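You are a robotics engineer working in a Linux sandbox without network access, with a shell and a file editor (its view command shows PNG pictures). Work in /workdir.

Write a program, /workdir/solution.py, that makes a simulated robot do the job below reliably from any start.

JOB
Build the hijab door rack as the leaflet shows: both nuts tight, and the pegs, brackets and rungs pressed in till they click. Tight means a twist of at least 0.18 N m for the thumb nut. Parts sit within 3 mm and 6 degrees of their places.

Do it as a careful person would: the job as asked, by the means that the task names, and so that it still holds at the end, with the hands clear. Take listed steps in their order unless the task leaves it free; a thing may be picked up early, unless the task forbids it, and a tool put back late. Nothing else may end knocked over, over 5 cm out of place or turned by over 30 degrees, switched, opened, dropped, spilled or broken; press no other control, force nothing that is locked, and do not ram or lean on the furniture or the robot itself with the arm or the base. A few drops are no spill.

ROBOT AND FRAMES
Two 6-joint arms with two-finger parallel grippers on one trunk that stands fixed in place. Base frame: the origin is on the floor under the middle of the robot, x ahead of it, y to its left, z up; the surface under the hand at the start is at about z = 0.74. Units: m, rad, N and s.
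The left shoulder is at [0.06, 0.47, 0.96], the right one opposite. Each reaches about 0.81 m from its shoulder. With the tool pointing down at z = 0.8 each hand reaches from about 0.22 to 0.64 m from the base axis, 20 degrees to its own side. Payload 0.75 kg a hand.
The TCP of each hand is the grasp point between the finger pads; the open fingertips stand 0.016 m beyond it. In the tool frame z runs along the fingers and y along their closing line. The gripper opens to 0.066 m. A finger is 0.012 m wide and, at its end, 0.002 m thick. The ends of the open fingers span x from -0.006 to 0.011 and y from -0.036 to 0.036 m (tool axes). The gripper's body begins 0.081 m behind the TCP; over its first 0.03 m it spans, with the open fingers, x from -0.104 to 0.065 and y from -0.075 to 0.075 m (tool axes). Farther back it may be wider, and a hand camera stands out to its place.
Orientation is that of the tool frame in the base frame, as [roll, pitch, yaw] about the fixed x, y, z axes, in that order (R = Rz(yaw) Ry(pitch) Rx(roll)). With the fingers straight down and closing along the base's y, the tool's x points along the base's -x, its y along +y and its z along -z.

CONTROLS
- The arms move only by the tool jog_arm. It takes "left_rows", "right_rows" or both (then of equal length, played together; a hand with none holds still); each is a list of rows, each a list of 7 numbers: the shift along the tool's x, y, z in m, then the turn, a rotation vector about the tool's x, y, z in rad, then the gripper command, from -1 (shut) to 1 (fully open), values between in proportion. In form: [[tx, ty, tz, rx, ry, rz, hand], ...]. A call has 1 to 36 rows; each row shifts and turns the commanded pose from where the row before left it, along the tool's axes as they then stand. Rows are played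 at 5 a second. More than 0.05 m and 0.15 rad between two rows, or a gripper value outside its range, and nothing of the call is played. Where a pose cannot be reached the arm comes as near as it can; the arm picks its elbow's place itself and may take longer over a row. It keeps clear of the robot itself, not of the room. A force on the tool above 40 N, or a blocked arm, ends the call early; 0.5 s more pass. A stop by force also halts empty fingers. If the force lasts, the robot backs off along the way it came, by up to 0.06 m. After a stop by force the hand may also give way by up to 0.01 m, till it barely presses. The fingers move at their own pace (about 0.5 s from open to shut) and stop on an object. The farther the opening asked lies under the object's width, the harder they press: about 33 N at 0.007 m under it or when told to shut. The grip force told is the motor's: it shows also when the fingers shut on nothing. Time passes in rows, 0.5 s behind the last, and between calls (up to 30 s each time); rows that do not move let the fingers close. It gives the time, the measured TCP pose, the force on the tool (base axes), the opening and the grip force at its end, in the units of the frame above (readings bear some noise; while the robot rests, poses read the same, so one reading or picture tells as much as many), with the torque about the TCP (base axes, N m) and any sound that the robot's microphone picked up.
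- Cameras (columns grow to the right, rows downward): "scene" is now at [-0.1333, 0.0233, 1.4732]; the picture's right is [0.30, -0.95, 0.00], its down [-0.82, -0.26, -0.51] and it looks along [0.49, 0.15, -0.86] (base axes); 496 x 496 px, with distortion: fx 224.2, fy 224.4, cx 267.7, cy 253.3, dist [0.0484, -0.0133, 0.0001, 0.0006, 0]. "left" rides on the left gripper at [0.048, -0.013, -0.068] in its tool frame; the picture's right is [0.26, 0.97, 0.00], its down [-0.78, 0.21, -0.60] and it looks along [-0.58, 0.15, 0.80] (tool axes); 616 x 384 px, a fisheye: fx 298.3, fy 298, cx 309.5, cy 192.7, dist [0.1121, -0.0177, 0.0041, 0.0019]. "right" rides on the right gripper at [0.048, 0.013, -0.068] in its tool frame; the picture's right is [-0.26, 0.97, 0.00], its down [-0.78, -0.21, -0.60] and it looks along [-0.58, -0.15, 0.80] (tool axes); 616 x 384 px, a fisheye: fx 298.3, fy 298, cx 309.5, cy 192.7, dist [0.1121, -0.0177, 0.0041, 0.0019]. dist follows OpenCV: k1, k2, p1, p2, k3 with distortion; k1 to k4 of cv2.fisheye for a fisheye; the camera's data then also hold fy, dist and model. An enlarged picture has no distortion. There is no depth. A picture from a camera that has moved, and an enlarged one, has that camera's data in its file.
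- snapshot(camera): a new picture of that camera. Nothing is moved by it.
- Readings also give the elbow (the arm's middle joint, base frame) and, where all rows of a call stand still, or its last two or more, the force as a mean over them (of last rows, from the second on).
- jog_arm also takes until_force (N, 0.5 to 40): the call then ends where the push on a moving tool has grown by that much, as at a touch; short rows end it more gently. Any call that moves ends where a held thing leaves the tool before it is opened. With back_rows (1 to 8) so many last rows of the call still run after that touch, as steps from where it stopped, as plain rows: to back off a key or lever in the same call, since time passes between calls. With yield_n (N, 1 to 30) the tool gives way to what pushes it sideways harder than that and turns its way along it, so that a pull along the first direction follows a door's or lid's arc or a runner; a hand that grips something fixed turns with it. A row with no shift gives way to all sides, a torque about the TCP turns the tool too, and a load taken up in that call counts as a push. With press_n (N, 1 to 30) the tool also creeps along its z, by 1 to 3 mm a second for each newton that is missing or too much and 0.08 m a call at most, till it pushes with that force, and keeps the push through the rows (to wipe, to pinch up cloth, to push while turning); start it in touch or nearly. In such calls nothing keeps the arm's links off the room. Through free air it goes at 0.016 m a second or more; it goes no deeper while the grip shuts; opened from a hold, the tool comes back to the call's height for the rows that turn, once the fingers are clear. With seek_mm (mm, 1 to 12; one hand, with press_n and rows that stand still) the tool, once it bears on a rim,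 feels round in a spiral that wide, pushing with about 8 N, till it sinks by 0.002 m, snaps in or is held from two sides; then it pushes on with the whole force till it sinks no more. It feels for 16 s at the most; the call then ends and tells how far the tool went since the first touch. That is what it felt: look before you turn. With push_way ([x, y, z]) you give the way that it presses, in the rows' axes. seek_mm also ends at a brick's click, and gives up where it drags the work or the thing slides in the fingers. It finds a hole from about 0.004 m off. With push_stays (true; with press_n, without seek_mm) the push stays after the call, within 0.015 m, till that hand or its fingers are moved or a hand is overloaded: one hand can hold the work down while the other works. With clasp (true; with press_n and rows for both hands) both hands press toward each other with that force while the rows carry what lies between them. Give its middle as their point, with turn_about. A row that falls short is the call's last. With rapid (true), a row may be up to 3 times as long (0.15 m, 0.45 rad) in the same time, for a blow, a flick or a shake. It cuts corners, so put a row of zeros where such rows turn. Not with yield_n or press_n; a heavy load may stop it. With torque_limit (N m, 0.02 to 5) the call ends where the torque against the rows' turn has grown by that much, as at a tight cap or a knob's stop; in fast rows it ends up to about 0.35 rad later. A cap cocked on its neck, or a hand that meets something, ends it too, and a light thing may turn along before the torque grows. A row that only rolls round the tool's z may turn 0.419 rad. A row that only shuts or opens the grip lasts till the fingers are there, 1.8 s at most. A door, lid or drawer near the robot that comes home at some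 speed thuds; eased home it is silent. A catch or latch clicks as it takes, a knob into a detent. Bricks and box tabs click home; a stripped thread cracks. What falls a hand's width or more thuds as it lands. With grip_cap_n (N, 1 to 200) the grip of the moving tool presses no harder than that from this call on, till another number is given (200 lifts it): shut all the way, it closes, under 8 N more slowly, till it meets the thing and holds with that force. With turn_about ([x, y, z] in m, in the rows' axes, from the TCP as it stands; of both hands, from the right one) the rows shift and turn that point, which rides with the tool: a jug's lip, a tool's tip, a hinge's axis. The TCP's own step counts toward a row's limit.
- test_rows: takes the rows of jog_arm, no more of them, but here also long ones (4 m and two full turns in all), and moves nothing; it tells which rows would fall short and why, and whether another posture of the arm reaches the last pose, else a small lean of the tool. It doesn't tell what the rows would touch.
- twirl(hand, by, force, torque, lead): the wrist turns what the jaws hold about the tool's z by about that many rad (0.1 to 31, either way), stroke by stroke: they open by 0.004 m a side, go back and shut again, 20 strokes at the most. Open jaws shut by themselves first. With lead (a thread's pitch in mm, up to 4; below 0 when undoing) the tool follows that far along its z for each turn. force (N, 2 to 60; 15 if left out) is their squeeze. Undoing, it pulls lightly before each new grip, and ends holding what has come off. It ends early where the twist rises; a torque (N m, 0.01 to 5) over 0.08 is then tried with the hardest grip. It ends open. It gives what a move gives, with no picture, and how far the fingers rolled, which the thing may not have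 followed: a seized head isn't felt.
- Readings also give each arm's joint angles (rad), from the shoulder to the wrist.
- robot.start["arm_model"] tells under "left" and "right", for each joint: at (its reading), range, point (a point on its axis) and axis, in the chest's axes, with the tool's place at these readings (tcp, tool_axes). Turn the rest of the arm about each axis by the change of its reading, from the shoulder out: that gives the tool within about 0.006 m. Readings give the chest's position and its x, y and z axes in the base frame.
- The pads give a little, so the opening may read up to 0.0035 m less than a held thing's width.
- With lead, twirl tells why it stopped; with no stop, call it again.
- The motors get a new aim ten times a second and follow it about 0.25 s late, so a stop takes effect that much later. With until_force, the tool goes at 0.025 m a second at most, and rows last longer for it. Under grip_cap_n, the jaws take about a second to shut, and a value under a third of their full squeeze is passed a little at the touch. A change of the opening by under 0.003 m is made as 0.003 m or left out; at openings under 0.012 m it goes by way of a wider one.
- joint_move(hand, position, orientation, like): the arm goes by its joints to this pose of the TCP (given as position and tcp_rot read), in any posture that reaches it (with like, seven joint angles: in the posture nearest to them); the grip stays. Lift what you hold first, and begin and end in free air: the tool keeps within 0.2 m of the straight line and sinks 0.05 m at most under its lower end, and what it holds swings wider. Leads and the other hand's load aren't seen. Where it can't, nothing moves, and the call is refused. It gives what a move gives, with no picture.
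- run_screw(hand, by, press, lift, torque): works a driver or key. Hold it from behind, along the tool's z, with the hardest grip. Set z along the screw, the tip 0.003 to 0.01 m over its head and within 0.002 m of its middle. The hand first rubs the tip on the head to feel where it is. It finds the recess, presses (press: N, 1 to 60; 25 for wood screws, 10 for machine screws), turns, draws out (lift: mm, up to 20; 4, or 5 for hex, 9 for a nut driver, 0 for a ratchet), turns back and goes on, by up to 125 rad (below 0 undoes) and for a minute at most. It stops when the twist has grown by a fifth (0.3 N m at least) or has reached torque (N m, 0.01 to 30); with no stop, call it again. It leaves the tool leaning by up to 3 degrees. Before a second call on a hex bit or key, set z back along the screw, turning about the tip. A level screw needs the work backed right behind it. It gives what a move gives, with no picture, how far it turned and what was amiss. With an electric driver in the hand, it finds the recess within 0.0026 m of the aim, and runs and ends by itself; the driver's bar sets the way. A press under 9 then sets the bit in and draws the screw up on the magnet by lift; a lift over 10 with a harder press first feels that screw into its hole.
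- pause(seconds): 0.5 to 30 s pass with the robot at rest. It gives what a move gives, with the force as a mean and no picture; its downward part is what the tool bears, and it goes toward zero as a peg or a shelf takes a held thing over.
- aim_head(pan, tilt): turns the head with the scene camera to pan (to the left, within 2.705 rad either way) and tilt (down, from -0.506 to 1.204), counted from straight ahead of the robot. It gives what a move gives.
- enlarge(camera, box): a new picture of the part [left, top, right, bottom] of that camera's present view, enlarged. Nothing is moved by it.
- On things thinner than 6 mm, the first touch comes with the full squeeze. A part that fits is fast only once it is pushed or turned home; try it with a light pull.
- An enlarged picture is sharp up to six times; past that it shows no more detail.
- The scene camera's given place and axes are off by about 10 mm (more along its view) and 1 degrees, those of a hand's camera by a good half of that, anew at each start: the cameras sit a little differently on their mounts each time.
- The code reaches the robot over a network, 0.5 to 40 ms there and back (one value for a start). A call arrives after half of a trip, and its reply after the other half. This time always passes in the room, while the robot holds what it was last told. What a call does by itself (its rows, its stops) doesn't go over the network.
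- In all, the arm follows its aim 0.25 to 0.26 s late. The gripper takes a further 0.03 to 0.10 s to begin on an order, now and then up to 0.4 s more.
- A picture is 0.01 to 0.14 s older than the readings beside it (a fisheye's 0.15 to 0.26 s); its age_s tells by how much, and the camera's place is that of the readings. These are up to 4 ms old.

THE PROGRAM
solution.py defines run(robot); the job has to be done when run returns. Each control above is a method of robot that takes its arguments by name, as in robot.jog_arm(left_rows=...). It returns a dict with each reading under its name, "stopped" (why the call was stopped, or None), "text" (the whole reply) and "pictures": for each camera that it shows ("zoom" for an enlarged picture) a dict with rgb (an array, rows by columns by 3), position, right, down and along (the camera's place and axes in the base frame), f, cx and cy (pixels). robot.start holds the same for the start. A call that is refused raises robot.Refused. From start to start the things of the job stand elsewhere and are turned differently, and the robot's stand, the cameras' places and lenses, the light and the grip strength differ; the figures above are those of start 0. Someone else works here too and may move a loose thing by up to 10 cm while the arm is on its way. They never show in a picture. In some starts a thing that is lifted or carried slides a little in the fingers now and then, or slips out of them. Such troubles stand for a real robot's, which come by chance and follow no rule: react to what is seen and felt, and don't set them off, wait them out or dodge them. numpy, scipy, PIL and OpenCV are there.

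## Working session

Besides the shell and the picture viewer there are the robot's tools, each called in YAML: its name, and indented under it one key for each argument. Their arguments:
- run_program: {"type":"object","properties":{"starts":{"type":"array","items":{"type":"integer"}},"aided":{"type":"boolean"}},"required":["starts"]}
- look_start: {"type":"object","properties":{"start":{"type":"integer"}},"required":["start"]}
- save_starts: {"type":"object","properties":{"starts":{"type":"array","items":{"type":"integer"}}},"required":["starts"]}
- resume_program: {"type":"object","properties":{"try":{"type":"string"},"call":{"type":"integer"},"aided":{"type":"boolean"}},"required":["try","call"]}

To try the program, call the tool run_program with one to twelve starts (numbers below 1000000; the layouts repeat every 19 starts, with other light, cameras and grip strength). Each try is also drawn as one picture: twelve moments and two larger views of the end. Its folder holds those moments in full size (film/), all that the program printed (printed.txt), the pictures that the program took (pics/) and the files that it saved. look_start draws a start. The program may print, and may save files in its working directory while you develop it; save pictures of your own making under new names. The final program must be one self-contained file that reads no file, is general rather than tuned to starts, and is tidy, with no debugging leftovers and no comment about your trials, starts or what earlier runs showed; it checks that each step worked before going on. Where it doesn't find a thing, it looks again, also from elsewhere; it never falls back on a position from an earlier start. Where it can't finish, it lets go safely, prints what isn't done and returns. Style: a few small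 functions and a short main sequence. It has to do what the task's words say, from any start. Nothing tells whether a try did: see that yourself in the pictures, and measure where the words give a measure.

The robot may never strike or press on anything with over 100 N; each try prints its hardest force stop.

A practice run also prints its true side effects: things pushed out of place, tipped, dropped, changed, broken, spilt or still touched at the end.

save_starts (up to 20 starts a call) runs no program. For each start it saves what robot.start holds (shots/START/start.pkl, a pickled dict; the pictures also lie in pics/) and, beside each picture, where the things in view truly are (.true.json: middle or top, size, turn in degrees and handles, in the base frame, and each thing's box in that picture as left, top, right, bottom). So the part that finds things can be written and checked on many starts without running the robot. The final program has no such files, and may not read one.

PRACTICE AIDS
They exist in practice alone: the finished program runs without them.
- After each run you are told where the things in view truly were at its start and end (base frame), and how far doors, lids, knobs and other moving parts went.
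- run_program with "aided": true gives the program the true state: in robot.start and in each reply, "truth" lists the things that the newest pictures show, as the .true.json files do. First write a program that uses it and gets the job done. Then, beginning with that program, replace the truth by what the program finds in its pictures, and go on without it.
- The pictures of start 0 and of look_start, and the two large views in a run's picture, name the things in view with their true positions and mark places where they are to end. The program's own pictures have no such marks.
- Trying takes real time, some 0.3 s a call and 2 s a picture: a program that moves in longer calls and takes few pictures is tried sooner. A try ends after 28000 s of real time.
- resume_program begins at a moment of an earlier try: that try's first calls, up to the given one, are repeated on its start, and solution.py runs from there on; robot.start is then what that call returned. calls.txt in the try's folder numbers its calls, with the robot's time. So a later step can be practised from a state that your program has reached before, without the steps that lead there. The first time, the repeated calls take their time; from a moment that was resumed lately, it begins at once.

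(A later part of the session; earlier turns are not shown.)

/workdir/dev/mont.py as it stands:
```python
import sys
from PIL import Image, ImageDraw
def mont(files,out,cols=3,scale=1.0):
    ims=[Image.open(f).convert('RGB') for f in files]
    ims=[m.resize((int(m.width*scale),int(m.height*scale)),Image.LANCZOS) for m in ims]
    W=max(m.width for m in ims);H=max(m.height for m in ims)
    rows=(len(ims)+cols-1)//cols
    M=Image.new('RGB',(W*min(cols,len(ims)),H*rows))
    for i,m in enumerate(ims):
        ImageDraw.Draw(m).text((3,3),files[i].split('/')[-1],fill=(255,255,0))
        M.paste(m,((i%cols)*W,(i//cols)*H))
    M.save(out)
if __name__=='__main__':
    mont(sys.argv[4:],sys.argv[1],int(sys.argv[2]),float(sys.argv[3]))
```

```bash
cd /workdir; for s in 20 22 25; do echo == $s; grep -E "DROP|EXAM|TROUBLE|FOUND|STAGE|FETCH|>>|Trace|Error|  part|put down" runs/037_start$s/notes.txt | awk -F'[][]' '$2>75' | cut -c1-135 | head -$([ $s = 25 ] && echo 45 || echo 70); done
```

```text
== 20
[92] DROP nut [336.58 221.71 860.  ]
[93]   >> jog_arm None ['heard: thud']
[100]   part nut 0.70 [334.49 448.71 757.5 ] 1.00 23.06
[100]   part nut 0.66 [422.15 183.2  743.5 ] 1.00 26.81
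[100]   part nut 0.59 [412.25 180.13 757.5 ] 1.00 13.12
[103] EXAMINED nut 0.75 [342.78 457.66 742.82] [0.01 0.   1.  ]
[106] EXAMINED nut 0.78 [421.78 182.97 742.98] [ 0.03 -0.    1.  ]
[106] FOUND 1
[106] FETCH nut left 0.08 [0.42 0.18 0.74] [0.47 0.37 0.76] 0.00
[129] put down [-1.89  0.45  0.11 -0.45  2.    4.04]
[142] DROP nut [466.34 282.2  815.  ]
[150]   part nut 0.69 [334.47 448.72 757.5 ] 1.00 23.10
[150]   part nut 0.41 [458.57 283.43 757.5 ] 1.00 26.40
[153] EXAMINED nut 0.73 [342.79 457.61 742.73] [ 0.01 -0.    1.  ]
[156] EXAMINED nut 0.83 [458.27 283.45 757.13] [ 0.01 -0.    1.  ]
[156] FOUND 1
[156] FETCH nut left 0.01 [0.46 0.28 0.75] [0.47 0.37 0.76] 0.00
[177] put down [-1.31 -0.74  0.11 -0.98  1.89 -2.23]
[190] DROP nut [326.47 251.66 870.  ]
[198]   part nut 0.61 [254.76 217.94 743.5 ] 1.00 2.47
[198]   part nut 0.56 [336.41 450.34 762.5 ] -1.00 27.06
[198]   part nut 0.56 [247.93 214.15 757.5 ] 1.00 13.22
[201] EXAMINED nut 0.80 [254.2  216.64 743.44] [ 0.   -0.03  1.  ]
[201] FOUND 1
[201] FETCH nut left 0.25 [0.25 0.22 0.74] [0.47 0.37 0.76] 0.00
[219]   >> jog_arm stopped in row 1 (left hand): the force on the tool passed its limit at 40 N (the readings are from after the stop);
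[219] TROUBLE stopped in row 1 (left hand): the force on the tool passed its limit at 40 N (the readings are from after the stop); the 
[239]   part nut 0.60 [254.82 217.91 743.5 ] 1.00 1.07
[239]   part nut 0.56 [336.58 450.45 762.5 ] -1.00 13.11
[239]   part nut 0.54 [248.01 214.16 757.5 ] 1.00 14.52
[242] EXAMINED nut 0.82 [254.21 216.52 743.4 ] [-0.01 -0.03  1.  ]
[242] FOUND 1
[242] FETCH nut left 0.24 [0.25 0.22 0.74] [0.47 0.37 0.76] 0.00
[287] put down [-0.04 -1.62  0.58 -0.52  0.4  -0.48]
[300] DROP peg [356.59 251.3  860.  ]
[308]   part peg 0.67 [346.7  236.71 763.68] 0.04 90.04
[308]   part peg 0.64 [355.67 240.9  749.68] 0.04 89.71
[308]   part peg 0.44 [555.46 -26.77 749.68] 0.04 176.75
[308]   part peg 0.43 [553.96 -74.85 749.68] 0.04 179.55
[308]   part peg 0.39 [374.02 -20.08 749.68] 0.04 177.93
[311] EXAMINED peg 0.70 [355.59 240.83 749.55] [-0.    1.    0.05]
[311] FOUND peg True
[322] TROUBLE outer the right arm cannot reach there drop/glide/route/posture
[342] DROP plate [402.68 275.24 820.  ]
[350]   part plate 0.70 [583.46 551.14 742.  ] 1.00 -94.26
[350]   part plate 0.63 [390.03 271.98 756.  ] 1.00 -103.05
[350]   part plate 0.60 [398.53 277.11 742.  ] 1.00 -102.98
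[350]   part plate 0.35 [774.18 -23.04 742.  ] 1.00 -1.71
[350]   part plate 0.35 [719.99  67.92 756.  ] 1.00 161.05
[353] EXAMINED plate 0.94 [570.8  544.08 756.04] [-0.01 -0.01  1.  ]
[356] EXAMINED plate 0.80 [395.14 273.21 752.73] [-0.01  0.1   1.  ]
[356] FOUND plate True
[364]   >> jog_arm None ['heard: thud, thud, thud']
== 22
[92]   >> jog_arm stopped in row 4 (left hand): the held thing left the tool; the commanded pose is now the measured one []
[92] TROUBLE outer stopped in row 4 (left hand): the held thing left the tool; the commanded pose is now the measured one drop/glide/li
[118] DROP nut [478.82 277.55 815.  ]
[126]   part nut 0.76 [319.28 558.11 743.5 ] 1.00 1.24
[126]   part nut 0.74 [311.06 548.04 757.5 ] 1.00 10.90
[126]   part nut 0.71 [422.94 277.92 748.5 ] -1.00 0.04
[126]   part nut 0.70 [413.01 273.08 762.5 ] -1.00 0.98
[129] EXAMINED nut 0.84 [318.63 557.31 742.95] [-0.01 -0.01  1.  ]
[132] EXAMINED nut 0.83 [318.49 557.65 743.16] [-0.01 -0.01  1.  ]
[135] EXAMINED nut 0.78 [422.9  277.53 747.91] [-0.01 -0.   -1.  ]
[135] FOUND 2
[135] STAGE nut left 6.43 [0.42 0.28 0.75] [0.39 0.19 0.76] 145.00
[157] put down [-0.2   0.17  0.73 -0.01  0.29  0.21]
[163] EXAMINED nut 0.88 [379.3  198.36 742.94] [0. 0. 1.]
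[163] FETCH nut left 0.00 [0.38 0.2  0.74] [0.49 0.37 0.76] 0.00
[175]   >> jog_arm stopped in row 1 (left hand): the held thing left the tool; the commanded pose is now the measured one []
[175] TROUBLE outer stopped in row 1 (left hand): the held thing left the tool; the commanded pose is now the measured one put_down/gli
[196] DROP nut [338.92 247.12 870.  ]
[197]   >> jog_arm None ['heard: thud']
[204]   part nut 0.73 [366.55 194.38 757.5 ] 1.00 26.30
[204]   part nut 0.66 [269.8  202.99 743.5 ] 1.00 11.56
[204]   part nut 0.64 [262.52 199.43 757.5 ] 1.00 11.84
[204]   part nut 0.56 [377.83 198.41 748.5 ] -1.00 25.90
[207] EXAMINED nut 0.87 [375.26 197.35 743.13] [-0.01  0.    1.  ]
[210] EXAMINED nut 0.89 [269.62 202.11 743.25] [ 0.01 -0.01  1.  ]
[210] FOUND 2
[210] FETCH nut left 0.03 [0.38 0.2  0.74] [0.49 0.37 0.76] 0.00
[231] put down [-0.45  0.29  0.64 -0.07 -0.36  2.89]
[248] DROP peg [368.64 247.18 860.  ]
[256]   part peg 0.44 [615.66 -77.52 749.68] 0.04 -2.06
[256]   part peg 0.41 [616.99 -31.84 749.68] 0.04 173.19
[256]   part peg 0.40 [424.25 -22.1  763.68] 0.04 0.11
[256]   part peg 0.40 [397.72 456.79 749.68] 0.04 -54.21
[256]   part peg 0.39 [434.93 -24.58 749.68] 0.04 176.96
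[259] EXAMINED peg 0.40 [609.   -88.57 749.82] [0.   1.   0.05]
[262] EXAMINED peg 0.41 [622.93 -27.68 749.48] [-0.02  1.    0.05]
[266] EXAMINED peg 0.47 [424.55 -14.02 763.38] [-0.    1.    0.06]
[269] EXAMINED peg 0.45 [392.84 449.21 749.82] [0.   1.   0.08]
[279]   part peg 0.39 [451.66 249.8  763.68] 0.04 -82.38
[279]   part peg 0.38 [405.46 449.09 749.68] 0.04 77.56
[279]   part peg 0.34 [401.89 437.73 763.68] 0.04 76.50
[279]   part peg 0.33 [449.58  19.07 763.68] 0.04 -91.56
[279]   part peg 0.31 [ 540.44 -297.25  763.68] 0.04 67.99
[283] EXAMINED peg 0.53 [451.54 251.29 764.08] [-0.01  1.   -0.07]
[286] EXAMINED peg 0.43 [394.13 449.12 749.65] [-0.    1.   -0.01]
[289] EXAMINED peg 0.73 [425.52 431.71 771.26] [-0. -0.  1.]
[293] EXAMINED peg 0.33 [458.38  39.53 763.97] [-0.    1.    0.05]
[293] FOUND peg False
[306] TROUBLE outer the right arm cannot reach there drop/glide/route/posture
[326] DROP plate [438.58 267.41 820.  ]
[334]   part plate 0.72 [499.96 533.16 742.  ] 1.00 -77.06
[334]   part plate 0.58 [429.93 273.45 756.  ] 1.00 -39.64
[334]   part plate 0.57 [439.66 277.64 742.  ] 1.00 -39.58
[334]   part plate 0.44 [361.96 366.   755.  ] 1.00 90.05
[334]   part plate 0.43 [293.15 365.55 755.  ] 1.00 90.95
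[337] EXAMINED plate 0.96 [489.2  524.49 755.89] [ 0.01 -0.01  1.  ]
[340] EXAMINED plate 0.85 [435.05 277.16 752.24] [0.13 0.08 0.99]
[340] FOUND plate True
[348]   >> jog_arm None ['heard: thud']
== 25
[90] DROP nut [365.92 243.23 860.  ]
[91]   >> jog_arm None ['heard: thud']
[98]   part nut 0.73 [419.22 236.46 743.5 ] 1.00 26.17
[98]   part nut 0.71 [411.76 233.47 762.5 ] -1.00 -0.09
[98]   part nut 0.69 [313.39 529.96 757.5 ] 1.00 10.40
[101] EXAMINED nut 0.74 [421.4  237.29 747.75] [-0.    0.01 -1.  ]
[101] FOUND 1
[101] STAGE nut left 6.35 [0.42 0.24 0.75] [0.41 0.19 0.76] 145.00
[127] put down [ 1.28 -1.13 -0.69  1.   -2.6  -1.16]
[133] EXAMINED nut 0.70 [414.52 177.11 752.96] [ 0.25  0.97 -0.01]
[133] STAGE nut left 2.10 [0.42 0.17 0.75] [0.41 0.28 0.75] 70.00
[153] put down [-0.77 -0.36 -0.86  0.29 -0.44  1.91]
[158] EXAMINED nut 0.75 [412.93 281.36 748.1 ] [-0.01 -0.01 -1.  ]
[158] STAGE nut left 6.52 [0.41 0.28 0.75] [0.41 0.19 0.76] 145.00
[180] put down [-0.65  0.02 -0.57  2.12 -3.68  1.48]
[186] EXAMINED nut 0.71 [415.84 177.21 753.07] [ 0.25  0.97 -0.  ]
[186] STAGE nut left 2.09 [0.42 0.17 0.75] [0.41 0.28 0.75] 70.00
[206] put down [ 0.49  0.34 -1.38  0.98 -3.51 -1.5 ]
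[211] EXAMINED nut 0.72 [415.12 281.34 747.93] [-0.01 -0.   -1.  ]
[211] STAGE nut left 6.45 [0.42 0.28 0.75] [0.41 0.19 0.76] 145.00
[232] put down [ 0.61 -0.52 -0.4   1.98 -1.74  0.92]
[238] EXAMINED nut 0.66 [409.26 175.76 753.11] [0.25 0.97 0.02]
[238] STAGE nut left 2.02 [0.41 0.17 0.75] [0.41 0.28 0.75] 70.00
[259] put down [ 1.29 -0.33 -2.02  0.64 -2.26  2.07]
[264] EXAMINED nut 0.71 [414.72 280.32 747.71] [-0.  0. -1.]
[264] TROUBLE no hand can take a nut the right way again/fetch
[279] FOUND 0
[279] STAGE nut left 6.36 [0.41 0.28 0.75] [0.41 0.19 0.76] 145.00
[305] put down [ 1.35 -0.42 -0.81  0.32 -1.45 -2.24]
[311] EXAMINED nut 0.67 [410.58 185.62 753.05] [ 0.28  0.96 -0.  ]
[311] STAGE nut left 2.27 [0.41 0.19 0.75] [0.41 0.24 0.75] 70.00
[331] put down [ 1.29 -1.05 -0.12 -0.07 -0.09 -0.15]
[336] EXAMINED nut 0.82 [406.46 242.31 742.82] [ 0.04 -0.03  1.  ]
[336] FETCH nut left 0.03 [0.41 0.24 0.74] [0.5  0.39 0.76] 0.00
[361] put down [-0.89 -0.58  0.87 -0.64  1.98  4.47]
[383] DROP nut [495.33 304.5  815.  ]
[391]   part nut 0.69 [313.43 529.95 757.5 ] 1.00 10.51
[391]   part nut 0.66 [432.19 301.24 762.5 ] -1.00 1.08
[391]   part nut 0.66 [442.33 306.5  748.5 ] -1.00 0.74
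[394] EXAMINED nut 0.76 [321.28 538.61 742.58] [ 0.02 -0.    1.  ]
[397] EXAMINED nut 0.77 [442.1  306.48 747.89] [-0.   -0.01 -1.  ]
[397] FOUND 1
[397] STAGE nut left 6.40 [0.44 0.31 0.75] [0.41 0.19 0.76] 145.00
[418] put down [ 0.28 -0.18 -1.36  2.94 -3.71  2.86]
[424] EXAMINED nut 0.72 [414.23 177.68 752.96] [ 0.24  0.97 -0.01]
```

```bash
cd /workdir && python3 dev/mont.py /tmp/m.png 3 0.62 runs/037_start25/v0133_examined.jpg runs/037_start25/v0311_examined.jpg runs/037_start25/v0101_examined.jpg runs/037_start22/v0283_examined.jpg runs/037_start20/v0201_examined.jpg runs/037_start20/v0311_examined.jpg; sed -n '/^\[201\]/,/^\[222\]/p' runs/037_start20/notes.txt | cut -c1-150; grep -n -B3 "force on the tool" runs/037_start25/notes.txt | grep -v TROUBLE| cut -c1-130 | head -24
```

```text
[201]   locate 0.79 105 [-0.56 -1.27 -0.05 -1.58 -0.61  3.09]
[201]   locate 0.80 100 [-0.56 -1.3  -0.06 -1.69 -0.68 -4.04]
[201]   locate 0.33 107 [-3.01 12.97 -0.05 -1.31  0.31 -1.02]
[201]   locate 0.29 110 [-1.07 -0.28  0.1  -0.65 -1.05  1.21]
[201]   locate 0.28 112 [-1.79  0.39 -0.02  0.37  0.23  3.77]
[201]   locate 0.31 109 [-9.35 10.32 -0.08 -1.19 -1.8  -1.  ]
[201]   locate 0.33 109 [-10.19  11.7   -0.1   -2.15  -3.62   1.85]
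[201]   locate 0.28 109 [-12.68   5.42  -0.14  -0.59  -2.46  -2.91]
[201]   locate 0.35 108 [-15.16   7.57   0.13  -0.12  -0.08   5.23]
[201]   locate 0.29 105 [-13.6   -5.58   0.16   0.06  -0.06   0.23]
[201]   locate 0.28 106 [-0.92  2.18  0.06 -1.36  1.74  2.04]
[201]   locate 0.29 100 [-9.09 -8.39  0.09 -0.1   0.18  1.29]
[201]   locate 0.33 102 [-0.61  4.87 -0.    1.06 -0.4   0.88]
[201]   locate 0.32 102 [-6.06 -7.58  0.14  1.81 -0.66 -1.25]
[201]   locate 0.35 100 [-0.89 -8.63 -0.22 -0.78 -0.03 -1.36]
[201]   locate 0.35 101 [ 0.86 -7.79 -0.37  0.83 -1.53  1.39]
[201]   locate 0.40 100 [ 2.84 -6.35  0.01  0.09 -0.17  3.82]
[201]   locate 0.41 101 [ 3.63 -5.52  0.    0.11  0.78 -1.95]
[201]   locate 0.37 100 [ 5.07 -4.02 -0.18  0.46  0.66 -0.4 ]
[201]   locate 0.34 103 [-10.57  16.84  -0.01  -0.83  -3.41  -0.23]
[201]   locate 0.60 102 [-10.94  15.07   0.14  -0.06  -3.63   0.32]
[201]   locate 0.32 100 [-10.81  -9.38  -0.03  -0.    -0.54  -4.49]
[201]   locate 0.29 71 [-5.6  -1.1   0.18  0.6  -1.06 -2.99]
[201]   locate 0.33 100 [4.66 9.7  0.33 0.1  0.08 0.75]
[201]   locate 0.34 82 [ 2.76 11.73  0.02 -0.23  0.27  0.71]
[201]   locate 0.36 106 [ 0.21 12.4   0.04 -2.52  0.55  0.02]
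[201]   locate 0.52 141 [-0.35 -1.41  1.04 -3.34 -3.15  2.97]
[201]   locate 0.52 135 [-0.26 -1.52  0.71 -4.   -4.55 -2.6 ]
[201]   locate 0.40 117 [-2.66  3.48 -0.16  1.04  0.33  5.77]
[201]   locate 0.39 112 [-3.46  3.56 -0.37  0.72  2.82 -1.77]
[201]   locate 0.32 122 [-6.34  2.91 -0.62 -0.77 -0.77 -2.28]
[201]   locate 0.26 126 [-7.15  4.74  0.19  2.85  1.15 -0.77]
[201]   locate 0.22 126 [-5.47  4.9   0.25  2.12  0.14 -1.6 ]
[201]   locate 0.23 126 [-4.6   5.87  0.17 -0.02  0.54 -1.37]
[201]   locate 0.34 123 [-14.14  10.87  -0.21  -1.27  -1.35   3.66]
[201]   locate 0.34 123 [-15.09   9.91  -0.24   0.11   0.42  -5.18]
[201]   locate 0.41 121 [-16.8    8.47   0.26   0.08  -2.4    0.67]
[201]   locate 0.32 106 [-16.16   2.63  -0.21   0.08  -0.75  -0.19]
[201]   locate 0.32 79 [-15.16  -0.63  -0.33   0.15   0.09  -1.11]
[201]   locate 0.28 118 [-5.63  6.41  0.17 -1.76  1.16 -0.03]
[201]   locate 0.33 80 [-5.54  7.18 -0.07 -0.29  0.06 -5.49]
[201]   locate 0.37 116 [-7.07  6.92  0.01 -2.81  0.96 -0.54]
[201]   locate 0.34 114 [-6.32 -4.01 -0.41  0.48 -0.21  1.65]
[201]   locate 0.32 115 [-4.71 -3.82 -0.02 -0.09 -0.18  1.05]
[201]   locate 0.32 112 [-3.62 -3.18  0.02  1.98  1.05 -5.29]
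[201]   locate 0.30 109 [-1.31 -1.45  0.29  3.6   2.62 -2.91]
[201]   locate 0.32 114 [-6.75  4.49  0.13 -1.11 -2.68 -0.95]
[201]   locate 0.29 116 [-8.06  3.91  0.02  0.36 -0.17 -4.61]
[201]   locate 0.62 111 [-11.85 -10.79   0.33   0.01  -3.71   0.28]
[201]   locate 0.49 111 [-11.91  -9.52  -0.09   1.14  -3.26 -13.4 ]
[201]   locate 0.32 80 [-8.89  4.36  0.16 -0.28  0.35 -1.63]
[201]   locate 0.33 79 [ 0.89 11.79 -0.3  -0.83  0.78 -1.6 ]
[201]   locate 0.29 80 [-1.34 13.57 -0.11 -1.27  0.74  0.06]
[201]   locate 0.33 106 [-3.95 14.28  0.   -2.09  0.95 -1.71]
[201]   locate 0.32 149 [-1.58  0.02 -0.63 -5.13 -4.35  1.35]
[201]   locate 0.32 150 [-1.54  0.02 -0.37 -4.89 -4.44 -1.84]
[201] EXAMINED nut 0.80 [254.2  216.64 743.44] [ 0.   -0.03  1.  ]
[201] FOUND 1
[201] FETCH nut left 0.25 [0.25 0.22 0.74] [0.47 0.37 0.76] 0.00
[204]   locate 0.80 116 [-0.08 -0.35  0.26 -0.02  0.03 -2.15]
[212]   land -4.09 [ 5.22  1.41 -2.91]
[219]   >> jog_arm stopped in row 1 (left hand): the force on the tool passed its limit at 40 N (the readings are from after the stop); the commanded 
[219] TROUBLE stopped in row 1 (left hand): the force on the tool passed its limit at 40 N (the readings are from after the stop); the commanded pose 
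[234] frame found 0.90 [356.77 221.34 739.79  -0.01  -0.   -89.76]
[239] frame found 0.90 [356.72 221.3  739.86  -0.01   0.01 -89.76]
[239]   part nut 0.60 [254.82 217.91 743.5 ] 1.00 1.07
[239]   part nut 0.56 [336.58 450.45 762.5 ] -1.00 13.11
[239]   part nut 0.54 [248.01 214.16 757.5 ] 1.00 14.52
[242]   locate 0.82 106 [-0.59 -1.34 -0.06 -1.26 -0.09  4.14]
[242]   locate 0.82 100 [-0.61 -1.39 -0.1  -1.51  0.02 -3.4 ]
[242]   locate 0.32 108 [-2.72 12.94  0.04 -0.29 -0.49 -0.43]
[242]   locate 0.35 109 [-6.07 12.34  0.15 -1.55 -0.17 -0.16]
[242]   locate 0.31 109 [-9.24 10.2  -0.26 -3.57 -1.87  2.2 ]
[242]   locate 0.30 109 [-9.23  9.18 -0.08 -0.7  -0.57  0.99]
[242]   locate 0.32 111 [-9.59  5.72  0.29 -1.06 -1.14  0.29]
[242]   locate 0.30 111 [-13.     5.01  -0.16   0.38   1.57  -3.94]
[242]   locate 0.42 109 [-15.16   4.2    0.07   0.1   -2.14   0.21]
[242]   locate 0.33 109 [-6.49 10.34  0.13  0.28 -0.51  0.68]
[242]   locate 0.35 84 [-11.48  -7.95   0.18   0.03  -0.27  -0.21]
[242]   locate 0.32 103 [-9.24 -8.05  0.27  1.   -0.87 -4.64]
[242]   locate 0.32 73 [-0.35  3.71  0.1   0.03 -0.11 -0.07]
[242]   locate 0.41 102 [-5.52  5.16  0.14 -1.59  0.74  2.11]
[242]   locate 0.42 102 [-4.76  4.31  0.14 -3.91  0.13 -1.  ]
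[242]   locate 0.35 103 [-3.77  3.78 -0.06 -4.53 -0.74 -1.46]
[242]   locate 0.38 101 [ 2.32 -6.78 -0.19  1.9   0.96  1.37]
[242]   locate 0.38 102 [ 4.05 -5.42 -0.17  0.32  1.28  1.59]
[242]   locate 0.39 100 [ 4.9  -4.35 -0.13  1.3   2.08 -0.63]
[242]   locate 0.35 103 [-6.89  3.73  0.22  0.65  0.18 -0.69]
[242]   locate 0.60 104 [-10.13  15.42   0.03   0.03  -4.15  -0.12]
[242]   locate 0.37 102 [-6.4   0.28  0.24  0.5  -1.37 -0.43]
[242]   locate 0.40 103 [-6.39 -1.08  0.16 -0.34  0.97 -1.59]
[242]   locate 0.35 103 [ 5.36  8.89  0.25  0.22 -0.51 -0.05]
[242]   locate 0.33 73 [ 2.42 11.33  0.15 -0.03  0.03  0.13]
[242]   locate 0.35 95 [ 1.27 11.9   0.11 -2.25  0.64  4.21]
[242]   locate 0.53 142 [-0.25 -1.49  0.99 -2.92 -2.9   3.16]
[242]   locate 0.52 137 [-0.28 -1.48  0.97 -2.11 -3.18 -3.15]
[242]   locate 0.39 118 [-2.35  2.81 -0.39  2.51  0.7   2.3 ]
[242]   locate 0.37 112 [-2.97  3.13 -0.64  2.3   1.63 -2.41]
[242]   locate 0.35 122 [-5.48 14.28 -0.1  -1.97  0.45 -1.87]
[242]   locate 0.26 125 [-6.96  4.54 -0.38 -0.66  0.01 -0.52]
[242]   locate 0.23 125 [-4.52  6.35  0.13  0.27  0.16  0.2 ]
[242]   locate 0.29 125 [-4.96  6.09 -0.15  0.04 -1.17 -0.36]
[242]   locate 0.31 124 [-13.36   7.25   0.18  -0.97  -0.7    1.55]
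[242]   locate 0.32 121 [-11.26   6.25  -0.62  -0.12  -4.46   0.71]
[242]   locate 0.43 121 [-16.26   3.36   0.33   0.04  -2.68   1.66]
[242]   locate 0.29 123 [-5.25  5.34  0.26 -0.1   0.98  5.11]
[242]   locate 0.30 82 [-14.51  -1.29   0.06   0.77  -1.61  -2.68]
[242]   locate 0.32 120 [-5.29  5.74  0.06 -1.09  0.84 -2.28]
[242]   locate 0.29 81 [-4.75  5.69 -0.15 -0.28  0.24 -6.01]
[242]   locate 0.35 116 [-5.95  6.05 -0.28 -1.7   0.64 -1.11]
[242]   locate 0.37 116 [-5.76  5.62 -0.07 -4.73 -0.21 -0.95]
[242]   locate 0.31 115 [-4.81 -4.41 -0.25  1.52  1.01 -1.74]
[242]   locate 0.31 114 [-3.56 -3.77 -0.07  2.    0.96 -3.66]
[242]   locate 0.28 115 [-3.68 -1.42 -0.1   0.08  0.86 -2.59]
[242]   locate 0.30 115 [ 0.58 -0.39  0.28  1.74  2.93 -0.75]
[242]   locate 0.32 116 [-7.91  3.28 -0.07 -0.19 -2.19 -0.38]
[242]   locate 0.62 113 [-11.15  15.55  -0.05   0.06  -4.13  -0.39]
[242]   locate 0.37 117 [-8.25  4.44  0.06 -0.04 -1.68 -0.66]
[242]   locate 0.36 81 [-8.42  4.21  0.31  1.08 -1.7  -2.66]
[242]   locate 0.29 115 [ 0.04 11.27  0.06 -1.47  1.41  2.12]
[242]   locate 0.31 81 [-1.67 12.43  0.12 -1.95  1.23 -0.84]
[242]   locate 0.34 81 [-3.79 13.31 -0.33 -2.72  0.64 -2.63]
[242]   locate 0.36 157 [-1.48 -0.24 -0.56 -4.84 -4.11  3.51]
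[242]   locate 0.35 151 [-1.43 -0.15 -0.39 -4.5  -4.38 -3.68]
[242] EXAMINED nut 0.82 [254.21 216.52 743.4 ] [-0.01 -0.03  1.  ]
[242] FOUND 1
[242] FETCH nut left 0.24 [0.25 0.22 0.74] [0.47 0.37 0.76] 0.00
[245]   locate 0.82 117 [-0.18 -0.29  0.1  -0.03  0.02 -2.6 ]
[253]   land -4.07 [ 5.66  0.   -2.93]
[261]   land -2.77 [ 4.57  0.07 -4.23]
[268]   land 3.75 [ 2.09  0.74 -7.75]
[275]   land -1.78 [ 4.79 -0.34 -2.22]
[277] gripped 26.80 27.18 [-2.93 -1.78  1.69  0.25 -0.37 -0.  ]
[281]   locate 0.92 154 [ 0.37  0.16 -0.56 -0.06  0.57  0.7 ]
[281] held nut 0.92 [ 0.41  0.18 -0.57 -0.06  0.57  0.7 ]
[285]   land 3.67 [ 1.29 -0.75  1.33]
[287] put down [-0.04 -1.62  0.58 -0.52  0.4  -0.48]
[292]   locate 0.58 138 [ 0.01  1.81  0.24 -0.04 -0.    0.47]
[296]   land 3.45 [-1.13 -0.69  1.55]
[298] gripped 19.60 20.00 [-1.6   0.64 -0.67 -0.12 -0.12  0.13]
[300] DROP peg [356.59 251.3  860.  ]
[308] frame found 0.78 [334.12 223.27 739.88   0.01  -0.01 -88.38]
[308]   part peg 0.67 [346.7  236.71 763.68] 0.04 90.04
[308]   part peg 0.64 [355.67 240.9  749.68] 0.04 89.71
[308]   part peg 0.44 [555.46 -26.77 749.68] 0.04 176.75
[308]   part peg 0.43 [553.96 -74.85 749.68] 0.04 179.55
[308]   part peg 0.39 [374.02 -20.08 749.68] 0.04 177.93
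[311]   locate 0.19 145 [-4.6  25.35  0.06  0.73 -0.01 -5.91]
[311]   locate 0.19 165 [-12.5  -11.48  -0.     0.07  -0.04  -2.25]
[311]   locate 0.21 146 [-0.34 22.3  -0.01 -1.5  -0.68  2.51]
[311]   locate 0.25 158 [ 0.7   4.39  0.11 -0.47 -0.47  4.17]
[311]   locate 0.32 163 [ 8.6   4.69  0.27 -0.1   0.06 10.71]
[311]   locate 0.69 164 [ 8.9   4.13 -0.13 -0.35 -0.35 14.41]
[311]   locate 0.70 164 [ 8.88  4.12 -0.12 -0.17 -0.42 -0.56]
[311]   locate 0.47 164 [  8.6    2.52   0.35   0.91  -0.62 -11.12]
[311]   locate 0.30 164 [ 4.7   9.08 -0.03 -0.55  0.68 -7.69]
[311]   locate 0.22 162 [ 5.82 11.82 -0.09  0.25 -0.06 -6.95]
[311]   locate 0.20 144 [ 7.14 -6.51  0.17  1.51 -0.91 -0.76]
[311]   locate 0.24 147 [-15.79 -10.45  -0.03  -0.24   0.06   6.19]
[311]   locate 0.23 147 [-13.2   -9.32  -0.06   2.27   0.11   3.08]
[311]   locate 0.24 153 [ -1.45 -16.55   0.21   1.65   0.28   0.5 ]
[311]   locate 0.24 153 [  2.84 -15.4    0.12   0.36   0.19  -0.35]
[311]   locate 0.24 154 [ 7.56 -4.19 -0.    0.2  -0.17  9.59]
[311]   locate 0.32 154 [ 6.42  8.39 -0.07  0.13  0.31  1.17]
[311]   locate 0.33 154 [ 8.86  3.25 -0.02 -0.37 -0.58  2.42]
[311]   locate 0.36 153 [ 9.71  4.14  0.43  0.05  1.42 -0.91]
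[311]   locate 0.35 152 [ 8.26  8.37 -0.49  0.97 -2.43 -3.56]
[311]   locate 0.29 154 [ 8.01  8.54  0.08  0.15 -0.5  -6.43]
[311]   locate 0.24 153 [ 6.84 12.49  0.11 -1.29  1.5  -9.88]
[311]   locate 0.21 154 [ 3.55 24.12 -0.14 -0.12  0.05  1.18]
[311]   locate 0.20 146 [-4.02 21.97 -0.14 -2.14  0.49  1.  ]
[311]   locate 0.21 159 [-5.36 25.26 -0.03 -1.78  0.23 -2.74]
[311]   locate 0.21 158 [-4.16 25.11 -0.17 -0.47 -0.23 -5.7 ]
[311]   locate 0.19 158 [ 1.01 22.85 -0.16  0.21  0.39  4.41]
[311]   locate 0.21 180 [ 4.26 18.09  0.18 -1.68 -1.61  6.94]
[311]   locate 0.30 179 [ 2.63 10.14  0.01 -0.05  0.51  9.84]
[311]   locate 0.35 181 [ 2.88  5.23 -0.86  0.51  3.35  6.92]
[311]   locate 0.52 181 [ 2.96  4.5  -0.93  0.23  6.92 -0.64]
[311]   locate 0.40 179 [  2.83   4.41  -0.35  -0.41   1.78 -10.13]
[311]   locate 0.26 177 [  2.96   1.44  -0.35  -0.14   1.24 -12.53]
[311]   locate 0.21 169 [-1.22  0.51 -0.58  0.11 -0.17 -2.03]
[311]   locate 0.21 159 [-1.07 -4.45 -0.05  1.25 -0.76 -5.67]
[311]   locate 0.19 156 [  8.43 -11.66   0.03   0.32   0.1   -3.93]
[311]   locate 0.20 155 [ -1.23 -15.95   0.13  -2.21   0.06  -0.62]
[311]   locate 0.24 167 [ -3.54 -16.6   -0.22  -0.24  -0.37  -0.07]
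[311]   locate 0.23 167 [  1.1  -15.03   0.    -2.26  -0.95  -1.63]
[311]   locate 0.23 167 [ 6.78 -9.56 -0.4  -0.6  -0.18  2.24]
[311]   locate 0.29 169 [ 6.88  4.07 -0.58  0.88  0.74 12.86]
[311]   locate 0.36 163 [ 7.13  3.33 -0.35 -0.07 -0.76  5.55]
[311]   locate 0.39 167 [ 8.44  4.35  0.2  -0.03 -3.42 -3.07]
[311]   locate 0.33 167 [ 6.68  4.59 -0.32  0.08 -0.02 -6.47]
[311]   locate 0.32 168 [  6.1    2.95   0.13  -0.91   2.07 -12.59]
[311]   locate 0.22 167 [ 3.72  4.25  0.26  0.62 -0.97 -8.37]
[311]   locate 0.19 168 [ 0.36 20.28 -0.25  0.7  -0.47 -0.46]
[311]   locate 0.20 168 [-3.41 25.01  0.1  -0.58  0.37 -5.21]
[311]   locate 0.34 149 [ 8.22  4.97 -0.33 -1.06  2.95  0.03]
[311]   locate 0.32 149 [ 9.04  4.88 -0.38 -1.36  1.51 -0.62]
[311] EXAMINED peg 0.70 [355.59 240.83 749.55] [-0.    1.    0.05]
[311] FOUND peg True
[315]   locate 0.83 170 [ 0.35 -0.3   0.63  0.06 -0.13 -0.09]
[319]   land 2.42 [0.44 0.11 2.58]
[321] gripped 14.70 16.00 [ 0.33  0.19  0.79 -0.09  0.14 -0.08]
[322] TROUBLE outer the right arm cannot reach there drop/glide/route/posture
[334]   locate 0.89 265 [-0.58  1.6   0.51  0.15  0.1  -0.26]
[338]   land 3.56 [1.04 0.35 1.44]
[340] gripped 22.90 24.00 [ 0.07 -0.11  0.11  0.1  -0.08  0.14]
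[342] DROP plate [402.68 275.24 820.  ]
[350] frame found 0.77 [334.07 223.26 739.94   0.01  -0.03 -88.39]
[350]   part plate 0.70 [583.46 551.14 742.  ] 1.00 -94.26
[350]   part plate 0.63 [390.03 271.98 756.  ] 1.00 -103.05
[350]   part plate 0.60 [398.53 277.11 742.  ] 1.00 -102.98
[350]   part plate 0.35 [774.18 -23.04 742.  ] 1.00 -1.71
[350]   part plate 0.35 [719.99  67.92 756.  ] 1.00 161.05
[353]   locate 0.28 209 [14.37 -1.87 -0.23 -2.47 -0.28  1.29]
[353]   locate 0.26 211 [12.91 -3.7   0.07 -1.01  0.42 -4.66]
[353]   locate 0.26 212 [13.29 -2.47 -0.34 -1.    0.97 -8.  ]
[353]   locate 0.25 216 [ 1.06  8.4  -0.16 -1.19  0.42 -0.47]
[353]   locate 0.26 219 [ 2.27 15.09 -0.24 -0.08  0.93  7.87]
[353]   locate 0.24 225 [-0.88 -0.7   0.01 -0.86  0.92  4.13]
[353]   locate 0.32 161 [-11.04  -7.91   0.2    0.02  -2.79  -3.49]
[353]   locate 0.26 189 [-4.43 -4.99  0.02 -0.81  0.64 -7.19]
[353]   locate 0.23 213 [19.89  0.42  0.18 -1.12  1.32  1.61]
[353]   locate 0.22 214 [17.13  4.26 -0.27 -1.49  2.63  2.94]
[353]   locate 0.24 216 [14.92  5.99 -0.17 -1.23 -1.12  7.83]
[353]   locate 0.27 216 [12.65  7.37  0.52 -0.79 -0.25  2.45]
[353]   locate 0.27 212 [10.28  7.65 -0.4  -0.98  2.62  0.21]
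[353]   locate 0.26 213 [ 6.19  7.58  0.27 -0.46 -0.4  -2.89]
[353]   locate 0.26 214 [ 1.32  5.69 -0.28  0.97  1.33  1.87]
[353]   locate 0.27 215 [-2.28  3.06 -0.36 -0.69  0.91  0.95]
[353]   locate 0.22 216 [-2.08  4.88 -0.01 -0.69 -0.43 -3.6 ]
[353]   locate 0.34 146 [-7.98 -6.89  0.44 -0.17 -3.13  6.89]
[353]   locate 0.46 147 [-7.39 -5.66  0.79  0.15 -2.49 -5.04]
[353]   locate 0.25 143 [-7.77 -3.88  0.06  0.05 -0.38 -6.85]
[353]   locate 0.21 217 [ 0.18 -0.61 -0.24 -0.19 -0.29  2.12]
[353]   locate 0.20 220 [18.92 -1.17  0.02 -0.03 -0.86  6.59]
[353]   locate 0.24 210 [15.47 -1.51  0.62  1.51 -1.34  3.95]
[353]   locate 0.24 209 [14.18 -2.09 -0.31 -0.87  0.84  9.42]
[353]   locate 0.24 232 [ 8.97 -3.68 -0.69  2.65  2.47  1.44]
[353]   locate 0.24 232 [ 8.67 -2.88 -0.05 -0.98 -0.5  -6.65]
[353]   locate 0.24 235 [ 7.55 -2.34 -0.91  1.24  0.65 -5.62]
[353]   locate 0.24 239 [ 0.59  2.89  0.    0.22 -1.96 -1.56]
[353]   locate 0.22 238 [-4.88 15.07 -0.35  0.6   0.23  8.14]
[353]   locate 0.27 175 [-13.45  -6.46  -0.05   0.37   1.83   4.39]
[353]   locate 0.50 177 [-11.01  -7.19   0.22   0.51   1.67  -4.24]
[353]   locate 0.26 175 [-10.86  -8.38   0.04  -0.2    2.56  -6.88]
[353]   locate 0.21 205 [-0.43  0.04 -0.04  0.33 -0.28 -1.56]
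[353]   locate 0.21 229 [19.98  7.12  0.18  0.57  0.56  3.81]
[353]   locate 0.21 236 [11.87  5.65 -0.18  0.43 -0.35  1.95]
[353]   locate 0.20 234 [10.05  7.46  0.74  0.11 -1.61  4.41]
[353]   locate 0.23 233 [9.17 8.17 0.3  0.93 0.04 0.49]
[353]   locate 0.25 223 [ 10.46 -14.23   0.18   0.05  -0.12  -5.59]
[353]   locate 0.21 237 [-3.19  6.44  0.01  0.7   0.64  2.72]
[353]   locate 0.30 240 [-8.81  2.41  0.31  0.88 -0.1   3.13]
[353]   locate 0.32 232 [-9.44  1.36 -0.13  1.83  0.17 -6.71]
[353]   locate 0.94 146 [-12.67  -7.06   0.04   0.74   0.65  10.77]
[353]   locate 0.94 146 [-12.67  -7.06   0.04   0.59   0.81  -4.18]
[353]   locate 0.40 145 [-12.6   -4.69   0.04   0.42   0.47  -9.  ]
[353]   locate 0.24 178 [-11.25 -13.96  -0.09   0.14   0.3   -2.92]
[353]   locate 0.24 189 [ -9.93 -13.22   0.03   0.4   -0.33  -4.74]
[353]   locate 0.23 232 [ 9.74 -4.62 -0.01 -0.85  0.45 10.42]
[353]   locate 0.31 232 [ 9.71 -3.36  0.92  0.5  -0.85 10.98]
[353]   locate 0.26 230 [ 9.39 -3.84 -0.84  1.79  1.97  1.26]
[353]   locate 0.24 231 [ 9.1  -2.56 -0.24 -0.39 -0.2  -6.41]
[353]   locate 0.24 233 [ 7.96 -2.03 -0.9   0.4   0.29 -6.34]
[353]   locate 0.23 239 [-3.9   4.51 -0.39  0.21 -0.45  5.42]
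[353]   locate 0.23 236 [-4.65 14.87 -0.41 -0.3   0.9   8.79]
[353]   locate 0.51 173 [-13.71  -6.96   0.69   1.25   1.87  10.66]
[353]   locate 0.50 176 [-10.83  -7.18   0.74   0.72   1.44  -4.28]
[353]   locate 0.24 176 [-10.36  -7.9    0.13   0.23   1.24  -5.3 ]
[353]   locate 0.22 233 [17.85  0.03  0.33  0.1  -2.04  3.44]
[353]   locate 0.20 228 [20.33  6.98  0.23  0.28  0.26  4.2 ]
[353]   locate 0.29 236 [11.07  5.79  0.22 -0.14 -0.73  1.51]
[353]   locate 0.31 232 [ 8.54  6.97 -0.03 -0.51 -3.02 -2.31]
[353]   locate 0.23 232 [ 9.46  8.22  0.44  0.23 -0.02  0.38]
[353]   locate 0.25 221 [ 10.96 -14.91  -0.21  -0.77  -0.59  -5.89]
[353]   locate 0.21 234 [ 0.06  6.37  0.08  0.25 -0.28  4.61]
[353]   locate 0.27 234 [ 0.91  2.04 -0.32 -0.46 -1.79  0.65]
[353]   locate 0.30 228 [-8.95  1.44 -0.63  0.36  0.64 -5.1 ]
[353]   locate 0.94 146 [-12.56  -7.04   0.64   0.93   0.17  10.71]
[353]   locate 0.94 146 [-12.57  -7.04   0.68   0.86   0.38  -4.24]
[353]   locate 0.39 145 [-12.43  -4.69   0.23   0.22  -0.33  -8.75]
[353]   locate 0.22 180 [ -9.95 -13.1   -0.46  -1.37   3.18  -2.56]
[353]   locate 0.25 189 [ -9.72 -13.06   0.1    0.33  -0.42  -4.97]
[353]   locate 0.24 230 [ 9.77 -4.64  0.54 -0.12  1.16 10.26]
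[353]   locate 0.29 226 [10.06 -4.07  0.44 -2.12 -3.21 10.12]
[353] EXAMINED plate 0.94 [570.8  544.08 756.04] [-0.01 -0.01  1.  ]
[356]   locate 0.25 205 [-11.01  -1.41  -0.04   0.8   -1.05   8.61]
[356]   locate 0.25 198 [-14.13  -3.52  -0.24   0.51  -0.47  -0.5 ]
[356]   locate 0.28 206 [-4.85  2.34 -0.17  0.36 -0.97  4.77]
[356]   locate 0.24 206 [-1.17  7.33 -0.12  0.06 -0.56  8.86]
[356]   locate 0.37 178 [-2.42  3.7   0.41  1.94  2.92  9.48]
[356]   locate 0.37 177 [-1.96  4.79  0.37  1.48  3.11 -1.49]
[356]   locate 0.29 176 [ -2.11   5.4   -0.32   0.23   2.69 -11.26]
[356]   locate 0.27 165 [-3.63  9.8  -0.61  0.52  2.95 -6.62]
[356]   locate 0.27 199 [  7.32 -19.84  -0.53   1.18   0.63  -0.66]
[356]   locate 0.26 202 [ -0.09 -12.35   0.03  -1.1    0.53   7.44]
[356]   locate 0.27 201 [  1.68 -15.2    0.05   1.15  -0.74   3.45]
[356]   locate 0.28 201 [ -0.12 -14.98   0.03  -0.08  -1.25  -3.79]
[356]   locate 0.26 202 [ -9.83 -11.07  -0.41   1.55  -0.92   7.61]
[356]   locate 0.26 202 [ -9.14 -11.48   0.72   0.18   0.2   -5.82]
[356]   locate 0.25 201 [ 1.12 -4.41 -0.14  1.39  0.15  1.5 ]
[356]   locate 0.28 212 [ 5.77  3.49 -0.38 -0.16  0.4  10.45]
[356]   locate 0.58 177 [5.27 0.82 0.18 2.14 4.21 9.85]
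[356]   locate 0.56 177 [ 5.35  0.87  0.62  1.2   3.69 -4.99]
[356]   locate 0.56 176 [  5.89   2.5    0.19   1.67   3.85 -16.44]
[356]   locate 0.25 198 [ 8.9  -9.26  0.75 -0.23 -4.04  1.4 ]
[356]   locate 0.27 197 [ 12.35 -14.15   0.16  -0.49  -1.6    3.8 ]
[356]   locate 0.26 198 [  9.05 -13.61  -0.55   0.26   0.48  -3.79]
[356]   locate 0.27 201 [ 4.31 -7.49 -0.03 -0.59 -3.1  -1.37]
[356]   locate 0.23 201 [ 6.76 -9.16  0.05  0.19 -1.57  0.76]
[356]   locate 0.26 219 [  7.86 -10.64   0.45   0.09  -1.77   2.19]
[356]   locate 0.25 216 [-15.02  -3.09  -0.54   0.19   0.45  -0.07]
[356]   locate 0.25 225 [-0.63 -2.95  0.1   0.63 -1.12 -0.91]
[356]   locate 0.29 231 [-2.05  5.75 -0.18  0.3   1.01 15.63]
[356]   locate 0.48 193 [-2.63  4.05 -0.35  1.05  0.14 10.21]
[356]   locate 0.53 191 [-2.7   3.71 -1.58 -1.77 -1.39 -3.72]
[356]   locate 0.51 193 [ -2.7    3.62  -1.25  -0.86  -1.12 -18.09]
[356]   locate 0.22 210 [-10.51  -9.25  -0.45   0.77   0.07  -3.31]
[356]   locate 0.25 219 [  3.57 -16.74   0.18  -0.85   0.68   3.57]
[356]   locate 0.28 220 [  1.96 -13.96   0.14   1.03  -0.02   1.29]
[356]   locate 0.24 219 [ -1.13 -12.86  -0.28  -0.6   -0.37   1.76]
[356]   locate 0.23 212 [19.33 -6.74  0.13  0.36 -1.48 -7.1 ]
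[356]   locate 0.28 216 [  8.42 -15.01   0.3   -0.4    0.51   1.68]
[356]   locate 0.29 214 [14.02 11.68  0.39 -1.39 -2.06  1.32]
[356]   locate 0.27 220 [-1.44 -5.75 -0.1   0.4  -0.53  2.56]
[356]   locate 0.36 218 [ 6.    6.15 -0.24 -0.67 -3.72  8.32]
[356]   locate 0.78 175 [ 5.05  1.22 -2.95 -2.12 -4.64 11.09]
[356]   locate 0.77 174 [ 5.07  1.21 -2.84 -1.18 -4.67 -3.82]
[356]   locate 0.80 187 [  5.09   1.21  -2.9   -0.39  -4.89 -18.79]
[356]   locate 0.29 231 [ 4.39 -7.26 -1.11 -2.11  2.11 -2.64]
[356]   locate 0.23 215 [  8.86 -14.67  -0.03  -1.08   0.68   0.5 ]
[356]   locate 0.35 217 [  6.21 -13.53   0.24   0.78  -2.63  -5.9 ]
[356]   locate 0.30 213 [  8.39 -15.74   0.08   2.03  -2.4   -9.65]
[356]   locate 0.22 220 [ 1.42  0.45  0.05  2.19 -2.55 -1.79]
[356]   locate 0.27 217 [  8.03 -10.65   0.54   0.73  -2.7    2.87]
[356]   locate 0.26 214 [-15.05  -3.13  -0.11  -0.2    0.11   0.17]
[356]   locate 0.25 223 [-6.14  0.63  0.29 -0.63  1.09  2.67]
[356]   locate 0.29 229 [-1.91  5.8   0.09 -0.61  0.53 15.73]
[356]   locate 0.54 192 [-2.53  3.74 -1.02 -1.59 -1.49 11.22]
[356]   locate 0.56 190 [-2.55  3.7  -1.04 -1.79 -1.68 -3.56]
[356]   locate 0.53 190 [ -2.61   3.63  -0.71  -0.84  -1.6  -18.15]
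[356]   locate 0.21 225 [ 6.1  -7.85  0.56  0.4  -2.42 -1.7 ]
[356]   locate 0.27 219 [  3.89 -17.11   0.06  -0.92   0.98   3.72]
[356]   locate 0.29 219 [  2.02 -14.56  -0.18  -0.73   0.6    0.33]
[356]   locate 0.27 219 [ -1.19 -12.44  -0.61   0.64   0.67   0.19]
[356]   locate 0.24 217 [ -3.16 -14.59  -0.04   1.34  -0.18   1.15]
[356]   locate 0.28 214 [  8.93 -14.85  -0.03  -0.62  -0.37   1.39]
[356]   locate 0.29 213 [14.43 11.59  0.25 -2.74 -2.3   0.85]
[356]   locate 0.26 219 [-1.23 -5.86 -0.05 -0.47 -0.7   2.23]
[356]   locate 0.36 216 [ 6.64  5.93 -0.59 -0.64 -3.49  8.3 ]
[356]   locate 0.80 174 [ 5.1   1.21 -2.27 -2.12 -5.24 11.04]
[356]   locate 0.80 174 [ 5.11  1.22 -2.27 -1.14 -5.54 -3.87]
[356]   locate 0.80 174 [  5.12   1.22  -2.24  -0.19  -5.45 -18.83]
[356]   locate 0.29 230 [ 4.58 -7.41 -0.73 -1.64  1.44 -2.12]
[356]   locate 0.26 215 [  8.   -13.02  -0.29  -1.01   1.63   4.6 ]
[356]   locate 0.36 215 [  6.59 -13.74   0.28   0.85  -3.68  -5.53]
[356]   locate 0.29 212 [  9.05 -15.77  -0.45   2.84  -3.23  -9.27]
[356]   locate 0.22 216 [  7.4  -11.11   0.18   0.63  -1.97  -3.65]
[356] EXAMINED plate 0.80 [395.14 273.21 752.73] [-0.01  0.1   1.  ]
[356] FOUND plate True
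[364]   >> jog_arm None ['heard: thud, thud, thud']
[372] frame found 0.77 [334.1  223.27 739.9    0.01  -0.03 -88.39]
1403-[579] FOUND 1
1404-[579] FETCH nut left 0.15 [0.28 0.31 0.74] [0.5  0.39 0.76] 0.00
1405-[582]   locate 0.46 130 [-0.43  0.39 -0.8  -0.05 -0.01 -3.65]
1406:[586]   >> jog_arm stopped in row 1 (left hand): the force on the tool passed its limit at 45 N (the readings are from after 
--
1584-[615] FOUND 1
1585-[615] FETCH nut left 0.17 [0.28 0.3  0.74] [0.5  0.39 0.76] 0.00
1586-[618]   locate 0.53 123 [-0.28  0.89  0.49 -0.03 -0.17  1.65]
1587:[623]   >> jog_arm stopped in row 1 (left hand): the force on the tool passed its limit at 40 N (the readings are from after 
--
1708-[649] FOUND 1
1709-[649] FETCH nut left 0.36 [0.28 0.3  0.74] [0.5  0.39 0.76] 10.00
1710-[652]   locate 0.52 115 [ 1.32  0.55  1.08 -0.15 -0.09  0.97]
1711:[658]   >> jog_arm stopped in row 1 (left hand): the force on the tool passed its limit at 41 N (the readings are from after 
--
1832-[684] FOUND 1
1833-[684] FETCH nut left 0.27 [0.28 0.3  0.74] [0.5  0.39 0.76] 0.00
1834-[687]   locate 0.84 129 [-0.04 -0.35  0.33  0.21  0.26  0.71]
1835:[692]   >> jog_arm stopped in row 1 (left hand): the force on the tool passed its limit at 42 N (the readings are from after 
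```

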